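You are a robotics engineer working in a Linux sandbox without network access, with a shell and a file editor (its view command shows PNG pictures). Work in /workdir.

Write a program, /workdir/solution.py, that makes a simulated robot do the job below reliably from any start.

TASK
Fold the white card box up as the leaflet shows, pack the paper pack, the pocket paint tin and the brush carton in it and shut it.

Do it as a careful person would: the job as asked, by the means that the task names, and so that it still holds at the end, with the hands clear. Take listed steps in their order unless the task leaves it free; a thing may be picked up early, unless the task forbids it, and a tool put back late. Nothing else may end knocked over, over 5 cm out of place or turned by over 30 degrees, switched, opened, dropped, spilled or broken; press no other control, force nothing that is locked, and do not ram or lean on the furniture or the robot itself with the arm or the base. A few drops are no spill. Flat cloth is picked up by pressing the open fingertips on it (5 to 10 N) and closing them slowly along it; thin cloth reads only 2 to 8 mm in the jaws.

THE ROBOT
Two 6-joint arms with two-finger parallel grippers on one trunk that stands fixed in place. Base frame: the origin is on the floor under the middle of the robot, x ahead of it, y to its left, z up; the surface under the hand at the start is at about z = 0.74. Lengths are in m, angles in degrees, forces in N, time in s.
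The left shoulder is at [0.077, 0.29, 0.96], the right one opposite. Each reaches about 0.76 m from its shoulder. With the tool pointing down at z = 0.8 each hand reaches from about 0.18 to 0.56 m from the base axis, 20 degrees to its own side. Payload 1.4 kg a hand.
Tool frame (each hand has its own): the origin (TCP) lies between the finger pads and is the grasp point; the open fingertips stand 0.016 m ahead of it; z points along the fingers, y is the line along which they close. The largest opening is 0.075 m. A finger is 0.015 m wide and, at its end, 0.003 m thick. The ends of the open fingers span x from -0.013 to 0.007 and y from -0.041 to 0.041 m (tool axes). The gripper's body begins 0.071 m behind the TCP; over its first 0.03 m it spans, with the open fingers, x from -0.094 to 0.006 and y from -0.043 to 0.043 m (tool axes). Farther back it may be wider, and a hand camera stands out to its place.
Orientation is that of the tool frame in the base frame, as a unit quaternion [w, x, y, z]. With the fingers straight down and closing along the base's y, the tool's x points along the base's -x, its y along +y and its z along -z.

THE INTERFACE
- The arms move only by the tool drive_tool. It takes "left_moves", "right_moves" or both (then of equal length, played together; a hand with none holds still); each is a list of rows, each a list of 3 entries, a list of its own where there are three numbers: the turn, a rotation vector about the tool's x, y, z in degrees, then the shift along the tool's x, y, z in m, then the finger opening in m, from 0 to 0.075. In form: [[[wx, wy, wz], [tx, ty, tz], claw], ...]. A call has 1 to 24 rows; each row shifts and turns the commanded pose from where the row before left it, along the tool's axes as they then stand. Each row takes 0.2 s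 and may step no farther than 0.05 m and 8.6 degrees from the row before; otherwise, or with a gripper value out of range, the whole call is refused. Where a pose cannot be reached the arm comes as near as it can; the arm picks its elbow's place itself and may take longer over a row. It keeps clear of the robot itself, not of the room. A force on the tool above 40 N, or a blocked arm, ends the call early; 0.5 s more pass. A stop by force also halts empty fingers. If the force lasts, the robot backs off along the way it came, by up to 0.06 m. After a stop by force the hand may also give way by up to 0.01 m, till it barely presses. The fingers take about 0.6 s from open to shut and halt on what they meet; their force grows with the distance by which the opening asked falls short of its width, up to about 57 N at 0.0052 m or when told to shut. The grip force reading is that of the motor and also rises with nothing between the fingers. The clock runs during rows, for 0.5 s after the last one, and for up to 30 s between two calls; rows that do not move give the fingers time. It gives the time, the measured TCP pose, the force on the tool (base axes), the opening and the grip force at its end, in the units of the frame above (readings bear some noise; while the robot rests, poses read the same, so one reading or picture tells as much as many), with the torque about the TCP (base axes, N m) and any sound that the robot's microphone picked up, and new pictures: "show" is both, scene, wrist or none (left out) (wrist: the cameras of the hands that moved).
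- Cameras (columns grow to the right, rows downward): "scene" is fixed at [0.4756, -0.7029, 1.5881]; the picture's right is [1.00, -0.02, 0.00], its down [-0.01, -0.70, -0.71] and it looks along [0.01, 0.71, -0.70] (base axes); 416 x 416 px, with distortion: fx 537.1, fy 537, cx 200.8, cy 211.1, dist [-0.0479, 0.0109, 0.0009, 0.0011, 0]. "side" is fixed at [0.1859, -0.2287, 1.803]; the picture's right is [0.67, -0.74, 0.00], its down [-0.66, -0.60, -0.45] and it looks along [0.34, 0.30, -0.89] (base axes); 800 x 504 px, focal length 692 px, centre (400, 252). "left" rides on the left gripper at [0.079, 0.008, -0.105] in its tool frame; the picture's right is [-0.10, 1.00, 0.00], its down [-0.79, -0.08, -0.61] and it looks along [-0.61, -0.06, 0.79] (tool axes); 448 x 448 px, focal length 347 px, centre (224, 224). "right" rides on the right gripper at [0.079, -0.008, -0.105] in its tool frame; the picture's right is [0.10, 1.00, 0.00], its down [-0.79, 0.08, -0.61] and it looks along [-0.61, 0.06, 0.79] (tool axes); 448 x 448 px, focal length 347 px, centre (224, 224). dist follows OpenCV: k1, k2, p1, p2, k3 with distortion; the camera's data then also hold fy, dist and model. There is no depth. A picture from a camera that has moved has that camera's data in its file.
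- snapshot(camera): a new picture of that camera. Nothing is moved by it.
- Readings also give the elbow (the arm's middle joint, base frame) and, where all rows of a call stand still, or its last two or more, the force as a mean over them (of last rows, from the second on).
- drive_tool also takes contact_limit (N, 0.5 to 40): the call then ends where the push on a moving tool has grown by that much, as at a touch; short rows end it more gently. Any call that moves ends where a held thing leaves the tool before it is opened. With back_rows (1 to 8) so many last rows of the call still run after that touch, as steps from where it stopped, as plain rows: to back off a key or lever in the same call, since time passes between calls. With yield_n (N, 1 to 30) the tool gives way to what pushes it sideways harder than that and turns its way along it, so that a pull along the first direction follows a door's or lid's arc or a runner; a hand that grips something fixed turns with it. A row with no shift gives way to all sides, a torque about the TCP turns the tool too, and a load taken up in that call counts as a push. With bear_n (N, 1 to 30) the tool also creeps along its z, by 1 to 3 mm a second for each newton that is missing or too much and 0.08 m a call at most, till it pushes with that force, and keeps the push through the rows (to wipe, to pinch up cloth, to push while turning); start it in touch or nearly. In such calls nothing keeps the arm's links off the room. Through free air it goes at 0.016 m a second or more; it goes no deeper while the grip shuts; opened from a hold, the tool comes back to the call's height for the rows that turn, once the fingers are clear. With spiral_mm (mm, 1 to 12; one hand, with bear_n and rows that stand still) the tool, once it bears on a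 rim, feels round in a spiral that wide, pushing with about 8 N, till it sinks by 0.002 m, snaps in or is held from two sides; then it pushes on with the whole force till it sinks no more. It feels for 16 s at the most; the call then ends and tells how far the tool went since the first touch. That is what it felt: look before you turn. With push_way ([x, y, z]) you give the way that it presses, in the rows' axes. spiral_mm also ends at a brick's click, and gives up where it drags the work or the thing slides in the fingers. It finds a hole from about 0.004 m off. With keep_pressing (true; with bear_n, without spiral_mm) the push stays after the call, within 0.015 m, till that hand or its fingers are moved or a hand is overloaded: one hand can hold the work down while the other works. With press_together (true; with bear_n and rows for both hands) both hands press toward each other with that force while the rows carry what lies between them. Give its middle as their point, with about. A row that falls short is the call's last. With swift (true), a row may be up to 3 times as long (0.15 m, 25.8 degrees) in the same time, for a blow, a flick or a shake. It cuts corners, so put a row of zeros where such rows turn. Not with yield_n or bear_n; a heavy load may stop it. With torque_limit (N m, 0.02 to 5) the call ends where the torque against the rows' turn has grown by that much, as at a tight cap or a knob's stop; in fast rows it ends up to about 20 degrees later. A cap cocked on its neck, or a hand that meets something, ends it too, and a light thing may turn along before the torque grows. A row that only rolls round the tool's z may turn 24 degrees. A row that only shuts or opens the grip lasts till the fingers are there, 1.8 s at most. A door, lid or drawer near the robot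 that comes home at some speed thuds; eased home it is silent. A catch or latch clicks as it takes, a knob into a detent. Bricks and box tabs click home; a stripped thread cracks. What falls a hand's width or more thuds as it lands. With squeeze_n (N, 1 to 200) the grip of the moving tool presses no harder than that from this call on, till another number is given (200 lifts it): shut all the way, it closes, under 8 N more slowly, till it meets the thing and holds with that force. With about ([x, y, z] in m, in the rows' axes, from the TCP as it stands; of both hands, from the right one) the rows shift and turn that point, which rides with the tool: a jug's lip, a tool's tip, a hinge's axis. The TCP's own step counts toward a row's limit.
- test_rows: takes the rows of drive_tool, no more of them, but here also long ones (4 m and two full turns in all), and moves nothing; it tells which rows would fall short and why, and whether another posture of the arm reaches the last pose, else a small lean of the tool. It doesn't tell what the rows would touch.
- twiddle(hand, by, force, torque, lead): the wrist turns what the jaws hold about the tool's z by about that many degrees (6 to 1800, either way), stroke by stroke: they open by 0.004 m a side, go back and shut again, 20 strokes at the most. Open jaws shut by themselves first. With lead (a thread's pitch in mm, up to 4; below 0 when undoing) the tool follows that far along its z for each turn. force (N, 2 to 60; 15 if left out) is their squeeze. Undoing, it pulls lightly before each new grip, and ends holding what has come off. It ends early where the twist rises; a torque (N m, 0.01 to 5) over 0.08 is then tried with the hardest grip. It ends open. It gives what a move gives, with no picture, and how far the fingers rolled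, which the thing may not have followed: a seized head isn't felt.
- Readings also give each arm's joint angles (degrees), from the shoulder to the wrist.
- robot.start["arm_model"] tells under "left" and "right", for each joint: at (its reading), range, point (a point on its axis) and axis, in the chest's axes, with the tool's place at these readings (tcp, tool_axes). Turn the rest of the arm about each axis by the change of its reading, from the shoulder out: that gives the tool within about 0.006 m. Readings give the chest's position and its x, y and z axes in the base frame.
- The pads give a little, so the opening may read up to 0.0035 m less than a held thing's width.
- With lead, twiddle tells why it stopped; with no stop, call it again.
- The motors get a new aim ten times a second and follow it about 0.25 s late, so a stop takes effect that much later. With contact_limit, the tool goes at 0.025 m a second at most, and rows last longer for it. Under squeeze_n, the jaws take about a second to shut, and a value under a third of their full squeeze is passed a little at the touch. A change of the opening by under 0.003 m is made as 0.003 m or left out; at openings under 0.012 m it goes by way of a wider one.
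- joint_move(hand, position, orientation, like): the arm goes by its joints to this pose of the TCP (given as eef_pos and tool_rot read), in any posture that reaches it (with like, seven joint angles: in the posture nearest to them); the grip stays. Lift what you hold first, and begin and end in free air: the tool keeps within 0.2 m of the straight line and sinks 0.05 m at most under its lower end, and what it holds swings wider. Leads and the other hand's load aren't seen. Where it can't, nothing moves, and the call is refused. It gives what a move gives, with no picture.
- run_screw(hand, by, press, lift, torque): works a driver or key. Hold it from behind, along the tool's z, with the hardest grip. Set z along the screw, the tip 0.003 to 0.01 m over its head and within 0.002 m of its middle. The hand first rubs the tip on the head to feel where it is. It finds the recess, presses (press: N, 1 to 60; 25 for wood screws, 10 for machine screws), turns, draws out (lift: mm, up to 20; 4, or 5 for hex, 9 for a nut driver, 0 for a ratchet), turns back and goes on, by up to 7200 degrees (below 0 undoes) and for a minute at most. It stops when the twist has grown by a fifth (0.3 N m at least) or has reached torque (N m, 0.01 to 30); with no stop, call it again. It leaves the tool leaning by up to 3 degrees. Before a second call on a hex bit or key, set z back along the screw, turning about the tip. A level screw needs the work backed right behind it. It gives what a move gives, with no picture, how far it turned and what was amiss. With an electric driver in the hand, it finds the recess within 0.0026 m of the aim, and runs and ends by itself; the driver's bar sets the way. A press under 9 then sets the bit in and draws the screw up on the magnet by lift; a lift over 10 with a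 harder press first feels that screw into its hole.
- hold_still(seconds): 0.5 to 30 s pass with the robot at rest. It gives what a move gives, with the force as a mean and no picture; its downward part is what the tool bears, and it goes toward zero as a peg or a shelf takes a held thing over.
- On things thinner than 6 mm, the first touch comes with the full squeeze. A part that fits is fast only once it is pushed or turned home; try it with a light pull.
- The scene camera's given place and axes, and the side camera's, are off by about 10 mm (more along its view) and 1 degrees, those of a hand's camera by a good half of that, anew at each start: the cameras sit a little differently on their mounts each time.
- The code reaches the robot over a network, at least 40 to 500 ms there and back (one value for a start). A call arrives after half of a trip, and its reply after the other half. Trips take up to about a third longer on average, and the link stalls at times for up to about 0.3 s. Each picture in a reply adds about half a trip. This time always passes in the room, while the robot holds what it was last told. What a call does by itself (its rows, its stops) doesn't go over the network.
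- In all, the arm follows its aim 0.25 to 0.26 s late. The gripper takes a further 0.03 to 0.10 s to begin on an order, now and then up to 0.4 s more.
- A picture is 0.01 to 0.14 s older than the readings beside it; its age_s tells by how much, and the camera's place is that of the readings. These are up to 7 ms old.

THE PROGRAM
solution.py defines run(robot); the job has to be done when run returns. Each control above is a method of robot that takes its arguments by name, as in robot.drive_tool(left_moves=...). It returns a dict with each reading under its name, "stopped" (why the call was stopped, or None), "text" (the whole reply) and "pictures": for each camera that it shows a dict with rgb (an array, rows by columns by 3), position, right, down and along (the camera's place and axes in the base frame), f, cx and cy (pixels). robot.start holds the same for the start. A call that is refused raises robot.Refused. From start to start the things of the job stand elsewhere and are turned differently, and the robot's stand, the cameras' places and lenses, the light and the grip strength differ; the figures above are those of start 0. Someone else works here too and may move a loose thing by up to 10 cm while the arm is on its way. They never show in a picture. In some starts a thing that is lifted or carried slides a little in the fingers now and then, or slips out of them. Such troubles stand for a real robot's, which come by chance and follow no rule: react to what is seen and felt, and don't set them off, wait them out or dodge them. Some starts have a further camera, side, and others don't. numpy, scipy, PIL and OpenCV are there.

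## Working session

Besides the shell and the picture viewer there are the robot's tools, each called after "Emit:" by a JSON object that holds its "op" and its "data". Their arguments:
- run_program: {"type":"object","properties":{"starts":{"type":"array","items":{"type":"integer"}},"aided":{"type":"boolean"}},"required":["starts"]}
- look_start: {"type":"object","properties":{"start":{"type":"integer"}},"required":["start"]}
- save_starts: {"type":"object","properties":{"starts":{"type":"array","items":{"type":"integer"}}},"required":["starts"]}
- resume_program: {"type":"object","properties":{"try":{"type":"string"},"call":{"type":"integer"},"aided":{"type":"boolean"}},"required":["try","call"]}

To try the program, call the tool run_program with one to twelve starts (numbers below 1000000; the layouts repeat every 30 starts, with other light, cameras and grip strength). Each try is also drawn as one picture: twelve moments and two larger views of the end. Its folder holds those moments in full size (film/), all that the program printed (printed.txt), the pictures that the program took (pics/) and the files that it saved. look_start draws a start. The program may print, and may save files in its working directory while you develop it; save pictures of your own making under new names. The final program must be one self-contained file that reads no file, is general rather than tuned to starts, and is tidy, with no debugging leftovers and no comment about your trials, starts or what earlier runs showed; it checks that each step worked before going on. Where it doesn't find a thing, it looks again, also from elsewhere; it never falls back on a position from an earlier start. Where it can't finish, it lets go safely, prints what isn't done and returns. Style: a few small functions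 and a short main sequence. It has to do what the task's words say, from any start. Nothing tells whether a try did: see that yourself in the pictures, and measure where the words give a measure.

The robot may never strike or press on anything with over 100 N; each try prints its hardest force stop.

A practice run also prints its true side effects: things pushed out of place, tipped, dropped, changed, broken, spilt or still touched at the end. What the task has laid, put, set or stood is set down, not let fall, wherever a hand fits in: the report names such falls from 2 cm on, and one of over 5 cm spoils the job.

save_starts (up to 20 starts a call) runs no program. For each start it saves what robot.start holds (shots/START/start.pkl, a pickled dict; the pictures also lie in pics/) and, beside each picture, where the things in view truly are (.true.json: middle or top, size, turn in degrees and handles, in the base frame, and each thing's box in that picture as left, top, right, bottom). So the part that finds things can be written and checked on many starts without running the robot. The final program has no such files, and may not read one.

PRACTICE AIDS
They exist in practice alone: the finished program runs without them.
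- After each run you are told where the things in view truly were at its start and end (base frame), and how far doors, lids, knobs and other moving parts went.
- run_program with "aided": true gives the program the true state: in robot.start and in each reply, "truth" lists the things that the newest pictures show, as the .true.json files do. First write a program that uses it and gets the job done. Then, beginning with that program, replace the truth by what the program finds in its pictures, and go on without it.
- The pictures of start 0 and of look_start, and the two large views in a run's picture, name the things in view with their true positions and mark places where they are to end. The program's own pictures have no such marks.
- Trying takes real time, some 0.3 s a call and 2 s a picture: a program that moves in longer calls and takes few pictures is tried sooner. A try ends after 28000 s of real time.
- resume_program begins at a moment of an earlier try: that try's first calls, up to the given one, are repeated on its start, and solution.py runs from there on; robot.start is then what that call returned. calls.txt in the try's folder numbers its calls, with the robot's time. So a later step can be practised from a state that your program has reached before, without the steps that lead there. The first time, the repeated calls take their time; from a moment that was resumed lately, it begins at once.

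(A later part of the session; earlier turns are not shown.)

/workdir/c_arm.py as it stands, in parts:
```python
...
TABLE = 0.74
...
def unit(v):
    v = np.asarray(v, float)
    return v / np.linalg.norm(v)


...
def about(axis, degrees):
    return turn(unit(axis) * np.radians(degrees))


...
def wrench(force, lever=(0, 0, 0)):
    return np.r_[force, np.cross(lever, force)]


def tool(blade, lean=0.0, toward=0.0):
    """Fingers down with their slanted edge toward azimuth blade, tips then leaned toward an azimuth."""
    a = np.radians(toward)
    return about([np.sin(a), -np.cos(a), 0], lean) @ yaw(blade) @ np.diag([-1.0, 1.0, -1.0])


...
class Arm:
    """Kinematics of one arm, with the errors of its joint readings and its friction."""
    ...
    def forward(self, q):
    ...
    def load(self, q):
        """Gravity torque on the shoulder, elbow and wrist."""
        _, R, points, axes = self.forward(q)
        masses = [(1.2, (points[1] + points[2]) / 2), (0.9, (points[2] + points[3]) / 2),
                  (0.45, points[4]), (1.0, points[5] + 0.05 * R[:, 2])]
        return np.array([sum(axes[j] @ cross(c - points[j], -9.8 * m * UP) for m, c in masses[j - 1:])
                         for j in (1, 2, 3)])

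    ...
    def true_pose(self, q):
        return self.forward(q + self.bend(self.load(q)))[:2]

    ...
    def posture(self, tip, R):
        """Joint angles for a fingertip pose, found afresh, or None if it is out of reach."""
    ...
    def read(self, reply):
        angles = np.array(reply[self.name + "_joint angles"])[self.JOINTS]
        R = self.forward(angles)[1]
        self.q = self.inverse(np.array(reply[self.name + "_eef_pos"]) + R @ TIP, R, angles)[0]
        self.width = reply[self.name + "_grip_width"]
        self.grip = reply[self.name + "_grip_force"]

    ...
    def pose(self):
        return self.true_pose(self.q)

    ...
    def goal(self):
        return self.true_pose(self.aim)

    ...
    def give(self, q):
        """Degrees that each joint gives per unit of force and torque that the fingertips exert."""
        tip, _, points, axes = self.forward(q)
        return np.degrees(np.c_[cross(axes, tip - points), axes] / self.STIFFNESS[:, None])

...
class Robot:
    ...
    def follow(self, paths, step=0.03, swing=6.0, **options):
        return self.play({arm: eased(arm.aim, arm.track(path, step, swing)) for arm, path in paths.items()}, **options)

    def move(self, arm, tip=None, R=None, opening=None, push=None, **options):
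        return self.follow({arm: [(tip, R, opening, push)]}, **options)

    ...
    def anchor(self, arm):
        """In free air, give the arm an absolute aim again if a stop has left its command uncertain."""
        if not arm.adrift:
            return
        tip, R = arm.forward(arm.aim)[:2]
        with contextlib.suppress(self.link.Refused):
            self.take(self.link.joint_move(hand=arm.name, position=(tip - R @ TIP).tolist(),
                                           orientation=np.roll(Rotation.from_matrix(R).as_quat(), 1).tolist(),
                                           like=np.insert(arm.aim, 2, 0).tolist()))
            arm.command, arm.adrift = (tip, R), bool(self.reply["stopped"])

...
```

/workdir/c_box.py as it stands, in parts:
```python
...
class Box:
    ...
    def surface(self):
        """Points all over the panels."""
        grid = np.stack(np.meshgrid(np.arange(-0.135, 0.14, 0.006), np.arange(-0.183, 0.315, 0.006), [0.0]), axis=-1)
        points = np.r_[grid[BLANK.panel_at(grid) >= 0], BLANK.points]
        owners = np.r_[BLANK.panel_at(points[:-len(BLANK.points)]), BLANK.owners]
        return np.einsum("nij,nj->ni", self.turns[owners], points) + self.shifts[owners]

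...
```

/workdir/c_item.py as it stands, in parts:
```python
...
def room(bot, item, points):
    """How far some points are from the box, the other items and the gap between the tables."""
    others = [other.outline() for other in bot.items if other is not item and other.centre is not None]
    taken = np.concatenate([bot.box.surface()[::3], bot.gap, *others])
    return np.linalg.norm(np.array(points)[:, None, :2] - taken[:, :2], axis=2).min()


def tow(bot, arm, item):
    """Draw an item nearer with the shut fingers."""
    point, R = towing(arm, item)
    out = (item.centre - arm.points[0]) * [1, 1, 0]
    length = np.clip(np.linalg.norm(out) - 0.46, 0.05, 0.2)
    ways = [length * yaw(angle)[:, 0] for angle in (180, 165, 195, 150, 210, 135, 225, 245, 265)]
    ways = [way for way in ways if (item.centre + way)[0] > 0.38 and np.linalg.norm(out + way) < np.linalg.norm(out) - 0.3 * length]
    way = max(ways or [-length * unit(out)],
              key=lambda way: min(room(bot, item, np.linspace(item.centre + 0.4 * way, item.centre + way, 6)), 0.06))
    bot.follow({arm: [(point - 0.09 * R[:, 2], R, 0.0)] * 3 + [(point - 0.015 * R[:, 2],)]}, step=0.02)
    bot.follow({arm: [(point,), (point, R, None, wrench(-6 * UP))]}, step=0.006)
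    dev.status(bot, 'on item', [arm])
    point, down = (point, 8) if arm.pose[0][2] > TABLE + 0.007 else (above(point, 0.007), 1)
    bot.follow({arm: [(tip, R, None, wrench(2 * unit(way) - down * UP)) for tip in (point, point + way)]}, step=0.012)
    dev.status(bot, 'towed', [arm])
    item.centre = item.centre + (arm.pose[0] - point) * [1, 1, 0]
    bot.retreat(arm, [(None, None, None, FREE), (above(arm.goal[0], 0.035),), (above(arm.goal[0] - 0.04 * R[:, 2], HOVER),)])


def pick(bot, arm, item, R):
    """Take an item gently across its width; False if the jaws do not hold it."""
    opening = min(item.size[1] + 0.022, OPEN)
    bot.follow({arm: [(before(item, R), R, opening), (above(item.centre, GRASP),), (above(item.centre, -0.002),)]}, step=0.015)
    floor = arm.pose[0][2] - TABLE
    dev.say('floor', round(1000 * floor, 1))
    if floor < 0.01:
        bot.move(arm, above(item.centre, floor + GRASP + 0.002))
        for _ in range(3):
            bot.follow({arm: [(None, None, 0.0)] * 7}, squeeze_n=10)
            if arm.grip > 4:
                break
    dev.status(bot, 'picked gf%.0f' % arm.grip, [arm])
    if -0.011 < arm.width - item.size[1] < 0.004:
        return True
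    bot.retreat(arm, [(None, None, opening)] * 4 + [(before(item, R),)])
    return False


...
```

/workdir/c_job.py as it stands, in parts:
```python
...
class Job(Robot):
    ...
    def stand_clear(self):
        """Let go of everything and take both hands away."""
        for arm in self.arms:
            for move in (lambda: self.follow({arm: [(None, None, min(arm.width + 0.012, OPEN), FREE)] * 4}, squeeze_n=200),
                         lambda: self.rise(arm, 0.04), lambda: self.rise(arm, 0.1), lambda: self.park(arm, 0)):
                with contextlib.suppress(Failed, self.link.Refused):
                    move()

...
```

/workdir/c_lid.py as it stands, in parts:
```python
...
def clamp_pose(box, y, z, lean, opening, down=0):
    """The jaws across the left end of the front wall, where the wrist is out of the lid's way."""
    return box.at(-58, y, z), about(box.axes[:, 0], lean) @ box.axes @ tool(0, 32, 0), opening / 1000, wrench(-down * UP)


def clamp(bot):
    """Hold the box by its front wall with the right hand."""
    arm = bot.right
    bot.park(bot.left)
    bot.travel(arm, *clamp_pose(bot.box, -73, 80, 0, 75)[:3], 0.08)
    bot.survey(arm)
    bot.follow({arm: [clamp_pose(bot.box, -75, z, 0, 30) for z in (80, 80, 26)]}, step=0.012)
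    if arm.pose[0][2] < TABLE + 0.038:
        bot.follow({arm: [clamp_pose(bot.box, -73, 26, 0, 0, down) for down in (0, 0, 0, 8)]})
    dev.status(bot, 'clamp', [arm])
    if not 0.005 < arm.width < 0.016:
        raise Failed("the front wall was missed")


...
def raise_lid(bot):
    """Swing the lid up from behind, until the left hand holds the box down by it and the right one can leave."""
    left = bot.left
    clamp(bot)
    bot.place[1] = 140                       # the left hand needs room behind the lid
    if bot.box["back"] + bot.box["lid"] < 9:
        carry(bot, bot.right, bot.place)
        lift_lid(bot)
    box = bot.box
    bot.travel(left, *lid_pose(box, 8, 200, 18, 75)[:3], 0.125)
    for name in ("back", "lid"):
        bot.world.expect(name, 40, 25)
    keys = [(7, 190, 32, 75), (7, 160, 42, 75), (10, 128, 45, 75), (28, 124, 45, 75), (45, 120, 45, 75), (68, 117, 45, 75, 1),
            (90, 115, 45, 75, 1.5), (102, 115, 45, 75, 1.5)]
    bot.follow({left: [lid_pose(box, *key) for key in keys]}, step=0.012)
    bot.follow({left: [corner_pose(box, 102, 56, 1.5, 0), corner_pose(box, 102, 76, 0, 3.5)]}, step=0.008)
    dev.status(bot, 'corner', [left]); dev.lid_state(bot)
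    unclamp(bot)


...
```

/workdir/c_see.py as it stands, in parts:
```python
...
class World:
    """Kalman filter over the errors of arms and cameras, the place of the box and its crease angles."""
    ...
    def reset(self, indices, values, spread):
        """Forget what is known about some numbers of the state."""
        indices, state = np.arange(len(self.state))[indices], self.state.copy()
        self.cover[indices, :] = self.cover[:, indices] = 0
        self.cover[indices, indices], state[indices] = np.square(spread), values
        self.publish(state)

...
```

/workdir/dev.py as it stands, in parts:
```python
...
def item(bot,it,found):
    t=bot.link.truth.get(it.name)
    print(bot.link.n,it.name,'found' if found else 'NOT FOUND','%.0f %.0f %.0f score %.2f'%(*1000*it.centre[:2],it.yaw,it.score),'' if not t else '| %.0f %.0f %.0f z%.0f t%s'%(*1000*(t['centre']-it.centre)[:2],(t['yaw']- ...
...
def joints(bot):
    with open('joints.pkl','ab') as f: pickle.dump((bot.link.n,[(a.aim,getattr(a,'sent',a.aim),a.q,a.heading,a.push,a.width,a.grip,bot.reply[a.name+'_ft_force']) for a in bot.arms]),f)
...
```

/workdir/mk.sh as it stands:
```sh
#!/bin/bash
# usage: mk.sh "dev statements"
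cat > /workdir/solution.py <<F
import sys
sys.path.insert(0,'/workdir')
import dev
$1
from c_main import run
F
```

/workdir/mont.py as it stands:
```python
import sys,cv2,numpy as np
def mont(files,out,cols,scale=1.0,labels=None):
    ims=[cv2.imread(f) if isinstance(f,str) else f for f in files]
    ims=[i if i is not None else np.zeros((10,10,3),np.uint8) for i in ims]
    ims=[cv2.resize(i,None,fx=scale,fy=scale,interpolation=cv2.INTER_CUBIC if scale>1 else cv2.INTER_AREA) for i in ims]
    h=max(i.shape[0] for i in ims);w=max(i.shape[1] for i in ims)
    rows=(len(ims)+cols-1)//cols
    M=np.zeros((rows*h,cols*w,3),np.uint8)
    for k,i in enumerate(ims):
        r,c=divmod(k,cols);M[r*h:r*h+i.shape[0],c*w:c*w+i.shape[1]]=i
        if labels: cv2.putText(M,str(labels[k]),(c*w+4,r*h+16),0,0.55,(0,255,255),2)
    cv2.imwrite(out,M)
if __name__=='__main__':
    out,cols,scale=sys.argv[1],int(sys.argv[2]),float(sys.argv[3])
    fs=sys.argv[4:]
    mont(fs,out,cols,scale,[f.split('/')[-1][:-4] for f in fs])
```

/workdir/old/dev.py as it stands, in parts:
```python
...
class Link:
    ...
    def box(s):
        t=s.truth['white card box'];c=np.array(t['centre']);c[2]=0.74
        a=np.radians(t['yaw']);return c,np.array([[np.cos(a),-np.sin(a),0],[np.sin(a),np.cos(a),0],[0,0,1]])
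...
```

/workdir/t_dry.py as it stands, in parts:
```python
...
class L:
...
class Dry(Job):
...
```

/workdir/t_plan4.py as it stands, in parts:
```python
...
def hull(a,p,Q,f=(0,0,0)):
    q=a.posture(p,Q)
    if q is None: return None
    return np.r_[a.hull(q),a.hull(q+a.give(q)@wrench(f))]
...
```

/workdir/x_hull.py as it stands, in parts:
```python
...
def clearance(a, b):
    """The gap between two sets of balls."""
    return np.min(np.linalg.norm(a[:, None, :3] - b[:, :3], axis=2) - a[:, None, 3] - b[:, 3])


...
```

View /tmp/m.png

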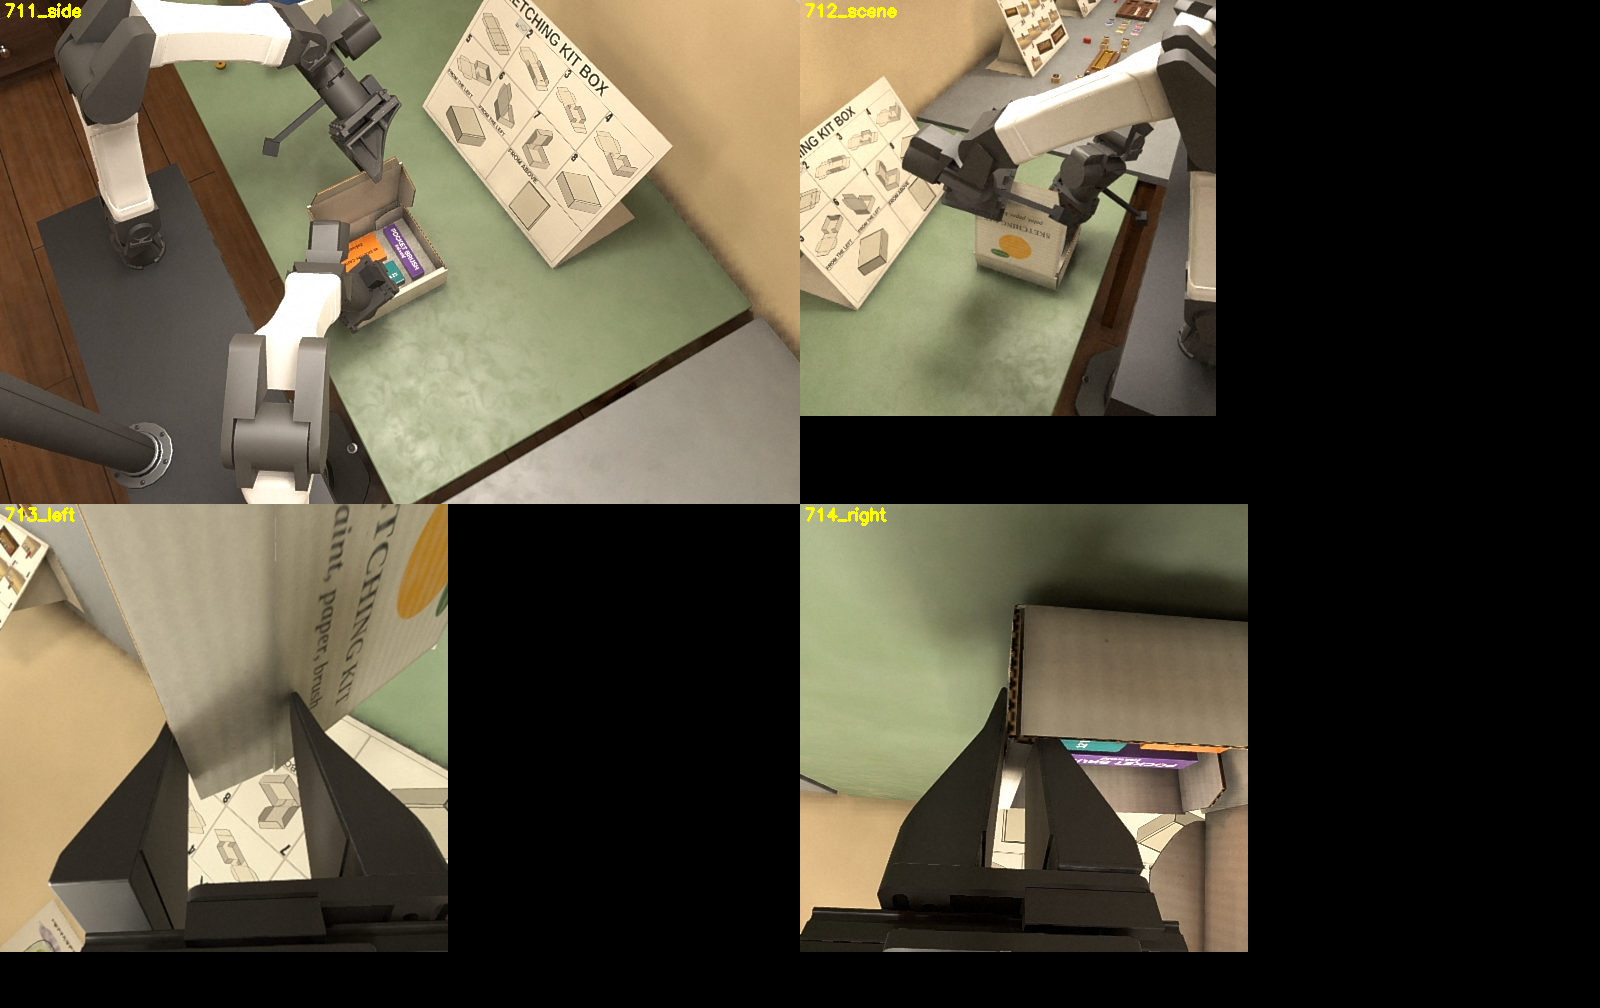

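```bash
cd /workdir && cat t_dry.py; sed -n 1,40p x_hull.py; grep -h -A2 "^  ! .*robot's body" runs/11[247]_start*/log.txt | grep -v "^--" | sed 's/right hand out of reach.*body;//' | cut -c1-100 | head -50
```

```text
"""ideal dry run: reach, arm clearance and body guard"""
import sys,pickle,io,contextlib as C
import c_main as M,c_fold,c_lid,c_item,c_roll,dev
from c_main import *
from x_hull import hull,clearance,hand_points
for n in('status','check','prised','item','lid_state','save','roll_state'): setattr(dev,n,lambda *a,**k:None)
LOG=[];dev.say=lambda *a:LOG.append('limit %s %s'%(a[1],a[3])) if a[0]=='at limit' and a[3]>0.002 else None
class L:
    start=pickle.load(open('shots/18/start.pkl','rb'));Refused=KeyError
    def hold_still(s,**k):pass
class Dry(Job):
    def play(s,tracks,holding=False,**o):
        for k in range(max(map(len,tracks.values()))):
            for a,t in tracks.items():
                a.aim,a.opening,a.push=t[min(k,len(t)-1)];a.q=a.aim;a.width=max(a.opening,s.thick if a is s.left else s.thick+0.005*(s.thick<0.01))
            s.rows+=1;s.clicks=2
            if k%3: continue
            s.gap=min(s.gap,clearance(*[hull(a,a.q) for a in s.arms]))
            for a in tracks:
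                p=hand_points(*a.pose,a.opening);p=p[p[:,2]<0.85]
                if len(p): s.near=min(s.near,p[:,0].min())
        return True
    def survey(s,arm,names=()):
        for n in names:
            if n!='top' and s.box[n]<25: s.world.expect(n,s.box[n]+15*(s.box[n]>2))
    def picture(s,n): return None
import os
if os.getenv('V'): dev.status=lambda bot,t='',a=None:(bot.gap<0.04 and print(t,'%.0f'%(1000*bot.gap)),setattr(bot,'gap',9))
c_lid.lid_swing=lambda b:180
c_lid.lid_angle=lambda *a:152
def trial(place,verbose=True):
    bot=Dry(L());bot.place=np.array(place,float);bot.thick=0.003;bot.clicks=2;bot.rows=0;bot.gap=bot.near=9
    bot.world.reset(World.PLACE,place,1);bot.stand_clear();out=[]
    steps=[*[(n[0]+'S',fold_panel,bot.left,n,78,145) for n in("right side","left side")],*[(n[0]+n.split()[1][0]+'E',fold_ear,f"{n} ear",a) for n,a in(("left back",92),("right back",92),("right front",86),("left front",86))],("inner",fold_inner),("roll",fold_front),("lid",fold_lid),("shut",shut)]
    for name,f,*a in steps:
        bot.gap=bot.near=9;LOG.clear();e=''
        try: f(bot,*a)
        except Failed as x:
            import traceback;e='FAIL '+str(x)+' @'+'>'.join(t.name for t in traceback.extract_tb(x.__traceback__)[1:4]);bot.stand_clear()
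        if e or LOG or bot.gap<0.022 or bot.near<0.18: out.append('%s[%s gap%.0f x%.0f %s]'%(name,e,1000*bot.gap,1000*bot.near,max(LOG,default='')))
    print(place,bot.rows,*out,flush=True)
if __name__=='__main__':
    for a in sys.argv[1:]: trial(eval(a))
from c_arm import *
def hull(self, q):
    """Balls (x, y, z, radius) that the other arm has to keep out of."""
    tip, R, points, axes = self.forward(q)
    body, wrist = tip + R @ [-0.046, 0, -0.12], tip + R @ [-0.046, 0, -0.182]
    shoulder, elbow, cuff = (points[j] + axes[j] * ((wrist - points[j]) @ axes[j]) for j in (1, 2, 3))
    rods = [(tip, tip + R @ [-0.03, 0, -0.08], 0.02), (body, wrist, 0.047), (wrist, cuff, 0.045),
            (wrist - 0.04 * axes[4], wrist + 0.04 * axes[4], 0.045), (cuff, elbow, 0.047), (elbow, shoulder, 0.045),
            (body, tip + R @ [0.095, 0, -0.115], 0.02)]
    return np.array([[*p, radius] for a, b, radius in rods for p in np.linspace(a, b, 7)])


def clearance(a, b):
    """The gap between two sets of balls."""
    return np.min(np.linalg.norm(a[:, None, :3] - b[:, :3], axis=2) - a[:, None, 3] - b[:, 3])


def hand_points(tip, R, opening):
    """Points on the outside of a hand, leaving out the last 15 mm of its fingers."""
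    points = []
    for depth in (15, 22, 29, 36, 43, 50, 55, 59, 75, 90, 120):
        blade = np.interp(depth, [0, 28, 50, 55, 59], [10, 30, 52, 66, 98])
        half = 500 * opening + 3 + 0.2 * depth if depth < 80 else 45
        points += [(-b, y, -depth) for b in np.linspace(-7, blade, 2 + int(blade / 9)) for y in (-half, half)]
    points += [(x, y, z) for x in (40, 65, 95) for y in (-18, 18) for z in (-105, -135)]
    return tip + np.array(points) @ R.T / 1000


  ! 609  short by 0.022 m and 4.0 degrees)
609 clamp r(-64,-74,25)F(0,-1,-7)g9  | -0 2 1 t0
610 carried r(-53,-120,28)F(2,1,-5)g9  | 2 -40 4 t0
  ! 565  short by 0.019 m and 3.0 degrees)
565 clamp r(-59,-73,27)F(-1,0,-8)g9 inner=93 | -8 4 0 t0
566 carried r(-45,-125,30)F(1,1,-2)g9  | -3 -45 2 t1
  ! 543  short by 0.025 m and 4.0 degrees)
543 clamp r(-61,-76,19)F(-1,-0,-7)g9 inner=93 | 2 2 1 t0
544 carried r(-44,-127,23)F(1,1,-3)g9  | 7 -44 5 t1
  ! 575  short by 0.008 m and 1.0 degrees)
575 clamp r(-62,-74,24)F(-0,-1,-7)g9 inner=98 | 4 1 1 t0
576 carried r(-52,-126,26)F(2,0,-4)g9  | 2 -46 4 t0
  ! 563  short by 0.028 m and 5.0 degrees)
563 clamp r(-61,-74,23)F(-0,0,-8)g9 inner=98 | -3 8 1 t0
564 carried r(-48,-122,28)F(1,1,-4)g9  | 2 -37 4 t1
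  ! 537  short by 0.005 m and 1.0 degrees)
537 clamp r(-60,-72,25)F(-0,0,-9)g9 top=82 inner=99 | -1 3 -0 t0
538 carried r(-45,-123,26)F(1,1,-4)g9  | 2 -44 4 t0
  ! 535  short by 0.032 m and 5.0 degrees)
535 clamp r(-61,-76,24)F(-1,-1,-6)g9 inner=98 | 2 2 1 t0
536 carried r(-44,-123,31)F(1,1,-4)g9  | 10 -42 4 t1
  ! 386  short by 0.018 m and 3.0 degrees)
386 clamp r(-61,-73,23)F(-0,0,-8)g9  | -12 7 1 t0
389 see LW -1/1 at 407 199 -0  | -12 8 1 t0
  ! 614  short by 0.031 m and 5.0 degrees)
614 clamp r(-62,-72,24)F(-0,-0,-9)g9 inner=99 | -13 9 1 t0
615 carried r(-61,-132,31)F(1,1,-4)g9  | -16 -49 2 t1
```

```bash
cd /workdir && cat > x_cl.py <<'E'
from t_dry import *
for X,lean,toward in((-58,32,0),(-58,26,0),(-58,20,0),(-45,32,0),(-45,26,0),(-50,24,0),(-35,26,0)):
    def cp(box,y,z,l,opening,down=0): return box.at(X,y,z),about(box.axes[:,0],l)@box.axes@tool(0,lean,toward),opening/1000,wrench(-down*UP)
    c_lid.clamp_pose=cp
    bot=Dry(L());bot.place=np.array([408,197,-1.]);bot.thick=0.003;bot.rows=0;bot.gap=bot.near=9
    bot.world.reset(World.PLACE,bot.place,1);bot.stand_clear()
    a=bot.right
    p=cp(bot.box,-73,26,0,0,8);q=a.posture(*p[:2])
    cam=[np.round(1000*(t+R@[0.095,0,-0.12])) for t,R in (a.forward(q)[:2],a.forward(q+a.give(q)@p[3])[:2])]
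    raise_lid(bot)
    an=[{'back':88.7,'lid':13.3,'flap':76,'left wing':88,'right wing':88}.get(n,0) for n in NAMES]
    S=Box(bot.world.state[World.PLACE],an).surface();S=S[S[:,2]>0.82]
    H=hull(a,a.posture(*cp(bot.box,-73,26,0,0)[:2]))
    print(X,lean,'arms %.0f lid %.0f'%(1000*bot.gap,1000*clearance(H,np.c_[S,np.zeros(len(S))])),*cam)
E
python3 x_cl.py
```

```text
-58 32 arms 62 lid 18 [205. 128. 817.] [189. 108. 796.]
-58 26 arms 43 lid 11 [211. 127. 832.] [198. 111. 810.]
-58 20 arms 24 lid 10 [218. 127. 846.] [209. 114. 823.]
-45 32 arms 50 lid 13 [218. 127. 817.] [202. 108. 795.]
-45 26 arms 31 lid 10 [224. 127. 832.] [211. 111. 809.]
-50 24 arms 29 lid 10 [221. 127. 837.] [209. 112. 814.]
-35 26 arms 22 lid 11 [234. 127. 832.] [220. 111. 809.]
```

```bash
cd /workdir && ls runs/117_start218/pics/*right.png | tail -22 | xargs -n1 basename | tr '\n' ' '; grep -n snapshot runs/117_start218/calls.txt | awk -F'[: ]' '$1>515&&$1<560{printf "%s ",$1}'; echo; for d in runs/11[24578]_start*; do grep -h "floor" $d/log.txt 2>/dev/null| awk '$2>7{n++} END{printf "%d/%d ",n,NR}'; done; grep -B2 "floor 1[0-9]\.\|floor [7-9]\." runs/11[245]_start*/log.txt | grep "found\|floor" | cut -c6-110
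```

```text
000_right.png 060_right.png 062_right.png 065_right.png 067_right.png 093_right.png 104_right.png 106_right.png 113_right.png 117_right.png 382_right.png 437_right.png 581_right.png 585_right.png 589_right.png 618_right.png 645_right.png 647_right.png 686_right.png 709_right.png 724_right.png 519 520 523 524 527 531 535 547 552 553 554 
0/6 0/6 0/7 0/8 0/6 0/6 0/6 0/6 0/6 0/6 0/8 0/8 0/7 0/8 0/6 0/7 0/7 0/6 0/0 0/5 0/0 0/0 0/1 0/2 0/1 0/0 0/1 0/0 0/6 0/6 2/9 0/0 
```

```bash
cd /workdir && python3 mont.py /tmp/m.png 3 1.3 runs/117_start218/pics/58[159]_right.png; python3 - <<'E'
import pickle,numpy as np
from c_arm import *
np.set_printoptions(precision=2,suppress=True,linewidth=200)
f=open('runs/117_start218/joints.pkl','rb')
A=Arm(pickle.load(open('shots/8/start.pkl','rb')),'right')
A.error=pickle.load(open('runs/117_start218/state_524.pkl','rb'))[4][21:42];print(A.error)
while 1:
    try: n,a=pickle.load(f)
    except: break
    if 525<=n<=538: print(n,a[1][2]-a[1][0],np.round(1000*A.true_pose(a[1][0])[0]),np.round(1000*A.true_pose(a[1][2])[0]),a[1][7])
E
```

```text
[  0.83  -0.64   1.     0.04   0.52   1.69   0.03   0.03   0.09   0.11  -0.04  -0.05  -0.03   0.15  -0.12   0.4   -0.08   0.12   0.09  -3.43 -11.6 ]
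525 [0.31 0.61 0.37 0.22 0.22 0.24] [346.   0. 840.] [341.  -1. 833.] [0.7, 0.4, -0.4]
526 [ 0.08  0.13  0.21 -0.39 -0.02  0.47] [420. -90. 818.] [419. -89. 816.] [-3.8, -2.3, -0.4]
528 [-0.11 -2.35 -0.19  3.5   0.18 -0.13] [416. -96. 738.] [ 412. -100.  756.] [-3.6, -0.2, 10.0]
529 [-0.16  0.08  0.69 -0.62  0.38 -0.17] [416. -96. 818.] [416. -99. 815.] [-0.3, -0.3, -1.5]
530 [-0.13  0.04  0.67 -0.46  0.38 -0.15] [416. -96. 818.] [416. -99. 816.] [-0.9, -0.2, -1.5]
532 [ 0.48 -1.79 -0.85  3.4   1.38  0.97] [416. -94. 738.] [414. -96. 756.] [-1.9, -0.6, 9.8]
533 [ 0.33  0.89 -0.4   0.05  1.08  0.81] [416. -94. 818.] [416. -95. 815.] [0.2, 0.1, -1.7]
534 [ 0.39  0.94 -0.51  0.42  1.08  0.87] [416. -94. 818.] [415. -95. 815.] [-0.6, -0.2, -1.3]
536 [ 0.43 -0.26 -0.04  1.17  1.18  0.92] [416. -94. 738.] [413. -97. 742.] [-0.3, 1.6, 3.0]
537 [-0.07  0.05 -0.35  0.11  0.   -0.07] [416. -94. 749.] [418. -93. 749.] [-2.5, -1.4, -0.8]
538 [-0.02  0.1  -0.39  0.4   0.   -0.12] [416. -94. 749.] [417. -94. 749.] [-1.8, -1.2, -0.4]
```

View /tmp/m.png

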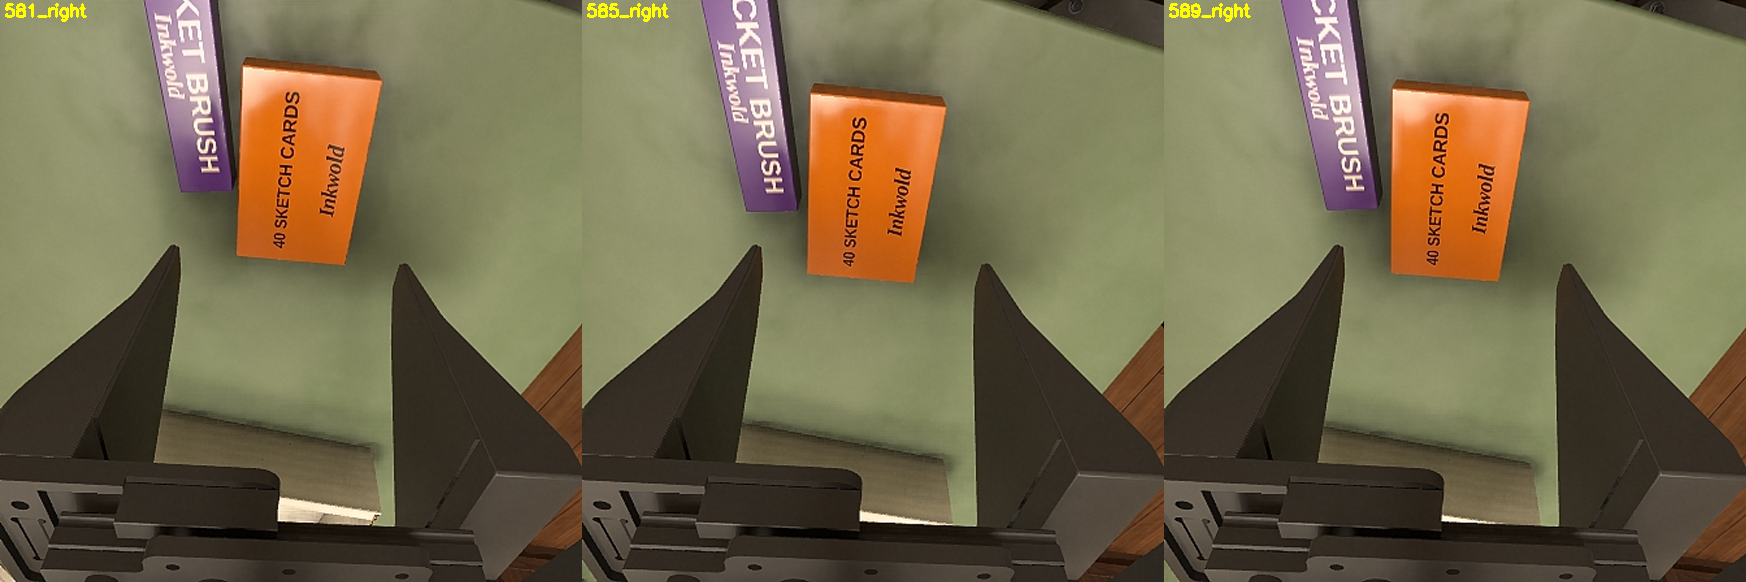

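```bash
cd /workdir && python3 - <<'E'
def sub(f,a,b):
    s=open(f).read();assert s.count(a)==1,(f,a,s.count(a));open(f,'w').write(s.replace(a,b))
sub('c_item.py','''            if arm.grip > 4:
                break
''','''            if arm.grip > 4:
                break
    elif floor < 0.028:                      # a finger rests on a neighbour, which it can shove away
        aside = min(0.02 * R[:, 1], -0.02 * R[:, 1], key=lambda way: room(bot, item, [item.centre + 2 * way]))
        bot.move(arm, arm.goal[0] + aside, push=wrench(3 * unit(aside)), step=0.005)
''')
sub('c_item.py','np.linalg.norm(out) - 0.46,','np.linalg.norm(out) - 0.47,')
sub('c_lid.py','box.at(-58, y, z), about(box.axes[:, 0], lean) @ box.axes @ tool(0, 32, 0)','box.at(-56, y, z), about(box.axes[:, 0], lean) @ box.axes @ tool(0, 25, 0)')
sub('c_lid.py','''    if arm.pose[0][2] < TABLE + 0.038:
        bot.follow({arm: [clamp_pose(bot.box, -73, 26, 0, 0, down) for down in (0, 0, 0, 8)]})
''','''    for push in (8, 4, 0) if arm.pose[0][2] < TABLE + 0.038 else ():
        if bot.follow({arm: [clamp_pose(bot.box, -73, 26, 0, 0, down) for down in (0, 0, 0, push)]}):
            break
        bot.anchor(arm)
''')
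sub('c_lid.py','''(45, 120, 45, 75), (68, 117, 45, 75, 1),
            (90, 115, 45, 75, 1.5), (102, 115, 45, 75, 1.5)]
''','''(45, 120, 45, 75), (68, 119, 45, 75, 1),
            (90, 120, 52, 75, 1.5), (103, 120, 57, 75, 1.5), (103, 118, 57, 48, 1.5)]
''')
sub('c_arm.py','"""In free air, give the arm an absolute aim again if a stop has left its command uncertain."""','"""Give the arm an absolute aim again if a stop has left its command uncertain."""')
E
python3 t_dry.py "(408,197,-1)" "(422,197,-1)" "(395,185,3)" "(430,205,-5)"; ./mk.sh "dev.NOSIDE=dev.START%3==0"
```

```text
(408, 197, -1) 2338 rfE[ gap19 x226 ] roll[ gap15 x226 ]
(422, 197, -1) 2344 rfE[ gap19 x240 ] roll[ gap15 x240 ]
(395, 185, 3) 2330 rfE[ gap19 x229 ] roll[ gap15 x219 ]
(430, 205, -5) 2348 rfE[ gap19 x231 ] roll[ gap14 x240 ]
```

Emit:
{"op": "run_program", "data": {"starts": [218,217,222,223,224,225,226,227,228,229,230,231], "aided": true}}

```text
start 218: the program ran to its end; ended at 1296 s after 651 calls; force stops 0; side effects: none; picture: runs/119_start218/film.png
truly, at the start (base frame, m): white card box middle [0.443, 0.182, 0.741], turned 10.0 degrees; paper pack middle [0.426, -0.094, 0.748], turned -82.0 degrees; white card box inside top [0.442, 0.183, 0.743], turned 10.0 degrees; pocket paint tin middle [0.323, -0.041, 0.749], turned -122.0 degrees; brush carton middle [0.584, -0.065, 0.748], turned 116.0 degrees; white card box left side middle [0.333, 0.162, 0.741], turned to 0.0 degrees (shut 90.0, open 0.0); white card box left front ear middle [0.351, 0.061, 0.741], turned to -0.0 degrees (shut 90.0, open 0.0); white card box left back ear middle [0.315, 0.262, 0.741], turned to 0.0 degrees (shut 90.0, open 0.0); white card box inner wall middle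 [0.47, 0.026, 0.741], turned to 0.0 degrees (shut 90.0, open 0.0); white card box front wall middle [0.46, 0.081, 0.741], turned to -0.0 degrees (shut 90.0, open 0.0); white card box wall top middle [0.465, 0.054, 0.741], turned to -0.0 degrees (shut 90.0, open 0.0); white card box back wall middle [0.425, 0.282, 0.741], turned to -0.0 degrees (shut 90.0, open 0.0); white card box left lid wing middle [0.308, 0.362, 0.741], turned to 0.0 degrees (shut 90.0, open 0.0); white card box right side middle [0.553, 0.201, 0.741], turned to 0.0 degrees (shut 90.0, open 0.0); white card box lid middle [0.408, 0.377, 0.741], turned to 0.0 degrees (shut 90.0, open 0.0); white card box right front ear middle [0.57, 0.1, 0.741], turned to -0.0 degrees (shut 90.0, open 0.0)
truly, at the end (base frame, m): white card box middle [0.413, 0.151, 0.741], turned 0.0 degrees; pocket paint tin middle [0.393, 0.123, 0.752], turned -179.0 degrees; brush carton middle [0.463, 0.153, 0.751], turned -90.0 degrees; white card box left back ear middle [0.354, 0.224, 0.767], turned to 89.4 degrees (shut 90.0, open 0.0); brass thumb nut middle [0.319, 0.75, 0.746], turned -90.0 degrees; white card box back wall middle [0.412, 0.229, 0.767], turned to 87.4 degrees (shut 90.0, open 0.0); white card box left lid wing middle [0.33, 0.154, 0.773], turned to 87.8 degrees (shut 90.0, open 0.0); white page block middle [0.484, 0.716, 0.801], turned 0.0 degrees; white card box left side middle [0.326, 0.15, 0.767], turned to 89.5 degrees (shut 90.0, open 0.0); white card box right back ear middle [0.471, 0.225, 0.767], turned to 89.4 degrees (shut 90.0, open 0.0); white card box lid middle [0.413, 0.158, 0.792], turned to 92.1 degrees (shut 90.0, open 0.0); blue divider middle [0.49, 0.761, 0.801], turned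 0.0 degrees
truly, parts that move: white card box left side turns from 90 (shut) to 0 (open) degrees: 0 at the start, 0 to 138.1 on the way, 89.5 at the end; white card box left front ear turns from 90 (shut) to 0 (open) degrees: -0 at the start, -7.4 to 154.3 on the way, 89.6 at the end; white card box left back ear turns from 90 (shut) to 0 (open) degrees: 0 at the start, -7.4 to 160.6 on the way, 89.4 at the end; white card box inner wall turns from 90 (shut) to 0 (open) degrees: 0 at the start, 0 to 123.3 on the way, 101.4 at the end; white card box front wall turns from 90 (shut) to 0 (open) degrees: -0 at the start, -0.5 to 90.7 on the way, 89.6 at the end; white card box wall top turns from 90 (shut) to 0 (open) degrees: -0 at the start, -0.1 to 82.8 on the way, 77.6 at the end; white card box back wall turns from 90 (shut) to 0 (open) degrees: -0 at the start, -1.4 to 90.5 on the way, 87.4 at the end; white card box left lid wing turns from 90 (shut) to 0 (open) degrees: 0 at the start, 0 to 147.8 on the way, 87.8 at the end

start 217: the program ran to its end; ended at 1394 s after 673 calls; force stops 1, the hardest at 40 N; side effects: none; picture: runs/119_start217/film.png
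truly, at the start (base frame, m): white card box middle [0.442, 0.29, 0.741], turned 141.0 degrees; paper pack middle [0.483, -0.062, 0.748], turned 162.0 degrees; white card box inside top [0.441, 0.289, 0.743], turned 141.0 degrees; pocket paint tin middle [0.327, -0.148, 0.749], turned 128.0 degrees; brush carton middle [0.609, -0.11, 0.748], turned 85.0 degrees; white card box right back ear middle [0.292, 0.281, 0.741], turned to 0.0 degrees (shut 90.0, open 0.0); white card box right lid wing middle [0.237, 0.197, 0.741], turned to 0.0 degrees (shut 90.0, open 0.0); white card box back wall middle [0.379, 0.211, 0.741], turned to -0.0 degrees (shut 90.0, open 0.0); white card box lid middle [0.318, 0.136, 0.741], turned to 0.0 degrees (shut 90.0, open 0.0); white card box right side middle [0.355, 0.36, 0.741], turned to 0.0 degrees (shut 90.0, open 0.0); white card box lid flap middle [0.261, 0.064, 0.741], turned to 0.0 degrees (shut 90.0, open 0.0); white card box left back ear middle [0.466, 0.142, 0.741], turned to 0.0 degrees (shut 90.0, open 0.0); white card box left lid wing middle [0.395, 0.07, 0.741], turned to 0.0 degrees (shut 90.0, open 0.0); white card box left side middle [0.529, 0.22, 0.741], turned to -0.0 degrees (shut 90.0, open 0.0); white card box right front ear middle [0.42, 0.44, 0.741], turned to -0.0 degrees (shut 90.0, open 0.0); white card box front wall middle [0.506, 0.37, 0.741], turned to -0.0 degrees (shut 90.0, open 0.0)
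truly, at the end (base frame, m): white card box middle [0.391, 0.167, 0.741], turned 2.0 degrees; pocket paint tin middle [0.369, 0.139, 0.752], turned -178.0 degrees; brush carton middle [0.439, 0.171, 0.751], turned -89.0 degrees; white card box left back ear middle [0.33, 0.238, 0.767], turned to 90.8 degrees (shut 90.0, open 0.0); brass thumb nut middle [0.319, 0.7, 0.746], turned -90.0 degrees; white card box back wall middle [0.389, 0.244, 0.767], turned to 87.8 degrees (shut 90.0, open 0.0); white card box left lid wing middle [0.309, 0.169, 0.769], turned to 90.4 degrees (shut 90.0, open 0.0); white card box left side middle [0.304, 0.165, 0.767], turned to 89.7 degrees (shut 90.0, open 0.0); brass thumb nut middle [0.319, 0.76, 0.746], turned -90.0 degrees; white page block middle [0.484, 0.666, 0.801], turned 0.0 degrees; white card box lid middle [0.391, 0.174, 0.789], turned to 94.5 degrees (shut 90.0, open 0.0); white card box right back ear middle [0.447, 0.241, 0.767], turned to 90.8 degrees (shut 90.0, open 0.0); blue divider middle [0.49, 0.711, 0.801], turned 0.0 degrees
truly, parts that move: white card box right back ear turns from 90 (shut) to 0 (open) degrees: 0 at the start, -8.8 to 164 on the way, 90.8 at the end; white card box right lid wing turns from 90 (shut) to 0 (open) degrees: 0 at the start, 0 to 156.8 on the way, 88.9 at the end; white card box back wall turns from 90 (shut) to 0 (open) degrees: -0 at the start, -1.3 to 90.5 on the way, 87.8 at the end; white card box lid turns from 90 (shut) to 0 (open) degrees: 0 at the start, -2.3 to 94.5 on the way, 94.5 at the end; white card box right side turns from 90 (shut) to 0 (open) degrees: 0 at the start, 0 to 138.8 on the way, 89.7 at the end; white card box lid flap turns from 90 (shut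) to 0 (open) degrees: 0 at the start, 0 to 105.6 on the way, 85.3 at the end; white card box left back ear turns from 90 (shut) to 0 (open) degrees: 0 at the start, -1.2 to 160.3 on the way, 90.8 at the end; white card box left lid wing turns from 90 (shut) to 0 (open) degrees: 0 at the start, 0 to 156.8 on the way, 90.4 at the end

start 222: the program ran to its end; ended at 1286 s after 616 calls; force stops 0; side effects: none; picture: runs/119_start222/film.png
truly, at the start (base frame, m): white card box middle [0.342, 0.115, 0.741], turned -3.0 degrees; paper pack middle [0.318, -0.156, 0.748], turned 8.0 degrees; white card box inside top [0.342, 0.117, 0.743], turned -3.0 degrees; pocket paint tin middle [0.545, -0.07, 0.749], turned -37.0 degrees; brush carton middle [0.428, -0.21, 0.748], turned 120.0 degrees; white card box left side middle [0.23, 0.121, 0.741], turned to 0.0 degrees (shut 90.0, open 0.0); white card box inner wall middle [0.334, -0.043, 0.741], turned to -0.0 degrees (shut 90.0, open 0.0); white card box back wall middle [0.347, 0.217, 0.741], turned to -0.0 degrees (shut 90.0, open 0.0); white card box wall top middle [0.336, -0.015, 0.741], turned to -0.0 degrees (shut 90.0, open 0.0); white card box left back ear middle [0.236, 0.222, 0.741], turned to 0.0 degrees (shut 90.0, open 0.0); white card box front wall middle [0.337, 0.014, 0.741], turned to -0.0 degrees (shut 90.0, open 0.0); white card box left front ear middle [0.226, 0.018, 0.741], turned to -0.0 degrees (shut 90.0, open 0.0); white card box right side middle [0.454, 0.11, 0.741], turned to 0.0 degrees (shut 90.0, open 0.0); white card box right back ear middle [0.458, 0.211, 0.741], turned to 0.0 degrees (shut 90.0, open 0.0); white card box right front ear middle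 [0.448, 0.007, 0.741], turned to -0.0 degrees (shut 90.0, open 0.0); white card box lid middle [0.352, 0.313, 0.741], turned to 0.0 degrees (shut 90.0, open 0.0)
truly, at the end (base frame, m): white card box middle [0.414, 0.145, 0.741], turned 1.0 degrees; paper pack middle [0.389, 0.18, 0.751], turned 0.0 degrees; pocket paint tin middle [0.392, 0.116, 0.752], turned 1.0 degrees; brush carton middle [0.463, 0.14, 0.751], turned 90.0 degrees; white page block middle [0.434, 0.616, 0.801], turned 0.0 degrees; blue divider middle [0.44, 0.661, 0.801], turned 0.0 degrees; white card box left back ear middle [0.354, 0.217, 0.767], turned to 89.6 degrees (shut 90.0, open 0.0); brown page block middle [0.434, 0.704, 0.801], turned 0.0 degrees; slotted block middle [0.434, 0.66, 0.753], turned -90.0 degrees; white card box back wall middle [0.412, 0.222, 0.767], turned to 89.7 degrees (shut 90.0, open 0.0); white card box left lid wing middle [0.331, 0.147, 0.769], turned to 87.9 degrees (shut 90.0, open 0.0); white card box left side middle [0.327, 0.143, 0.767], turned to 89.5 degrees (shut 90.0, open 0.0); white card box right back ear middle [0.471, 0.219, 0.767], turned to 89.6 degrees (shut 90.0, open 0.0); white card box lid middle [0.414, 0.15, 0.788], turned to 92.9 degrees (shut 90.0, open 0.0)
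truly, parts that move: white card box left side turns from 90 (shut) to 0 (open) degrees: 0 at the start, 0 to 138.9 on the way, 89.5 at the end; white card box inner wall turns from 90 (shut) to 0 (open) degrees: -0 at the start, -0 to 124.1 on the way, 99.9 at the end; white card box back wall turns from 90 (shut) to 0 (open) degrees: -0 at the start, -1.4 to 90.5 on the way, 89.7 at the end; white card box wall top turns from 90 (shut) to 0 (open) degrees: -0 at the start, -0.1 to 84.8 on the way, 79.1 at the end; white card box left back ear turns from 90 (shut) to 0 (open) degrees: 0 at the start, -9.1 to 160.7 on the way, 89.6 at the end; white card box front wall turns from 90 (shut) to 0 (open) degrees: -0 at the start, -0.7 to 90.6 on the way, 89.5 at the end; white card box left front ear turns from 90 (shut) to 0 (open) degrees: -0 at the start, -9.1 to 153.9 on the way, 89.6 at the end; white card box right side turns from 90 (shut) to 0 (open) degrees: 0 at the start, 0 to 140.9 on the way, 89.5 at the end

start 223: the program ran to its end; ended at 1197 s after 633 calls; force stops 0; side effects: none; picture: runs/119_start223/film.png
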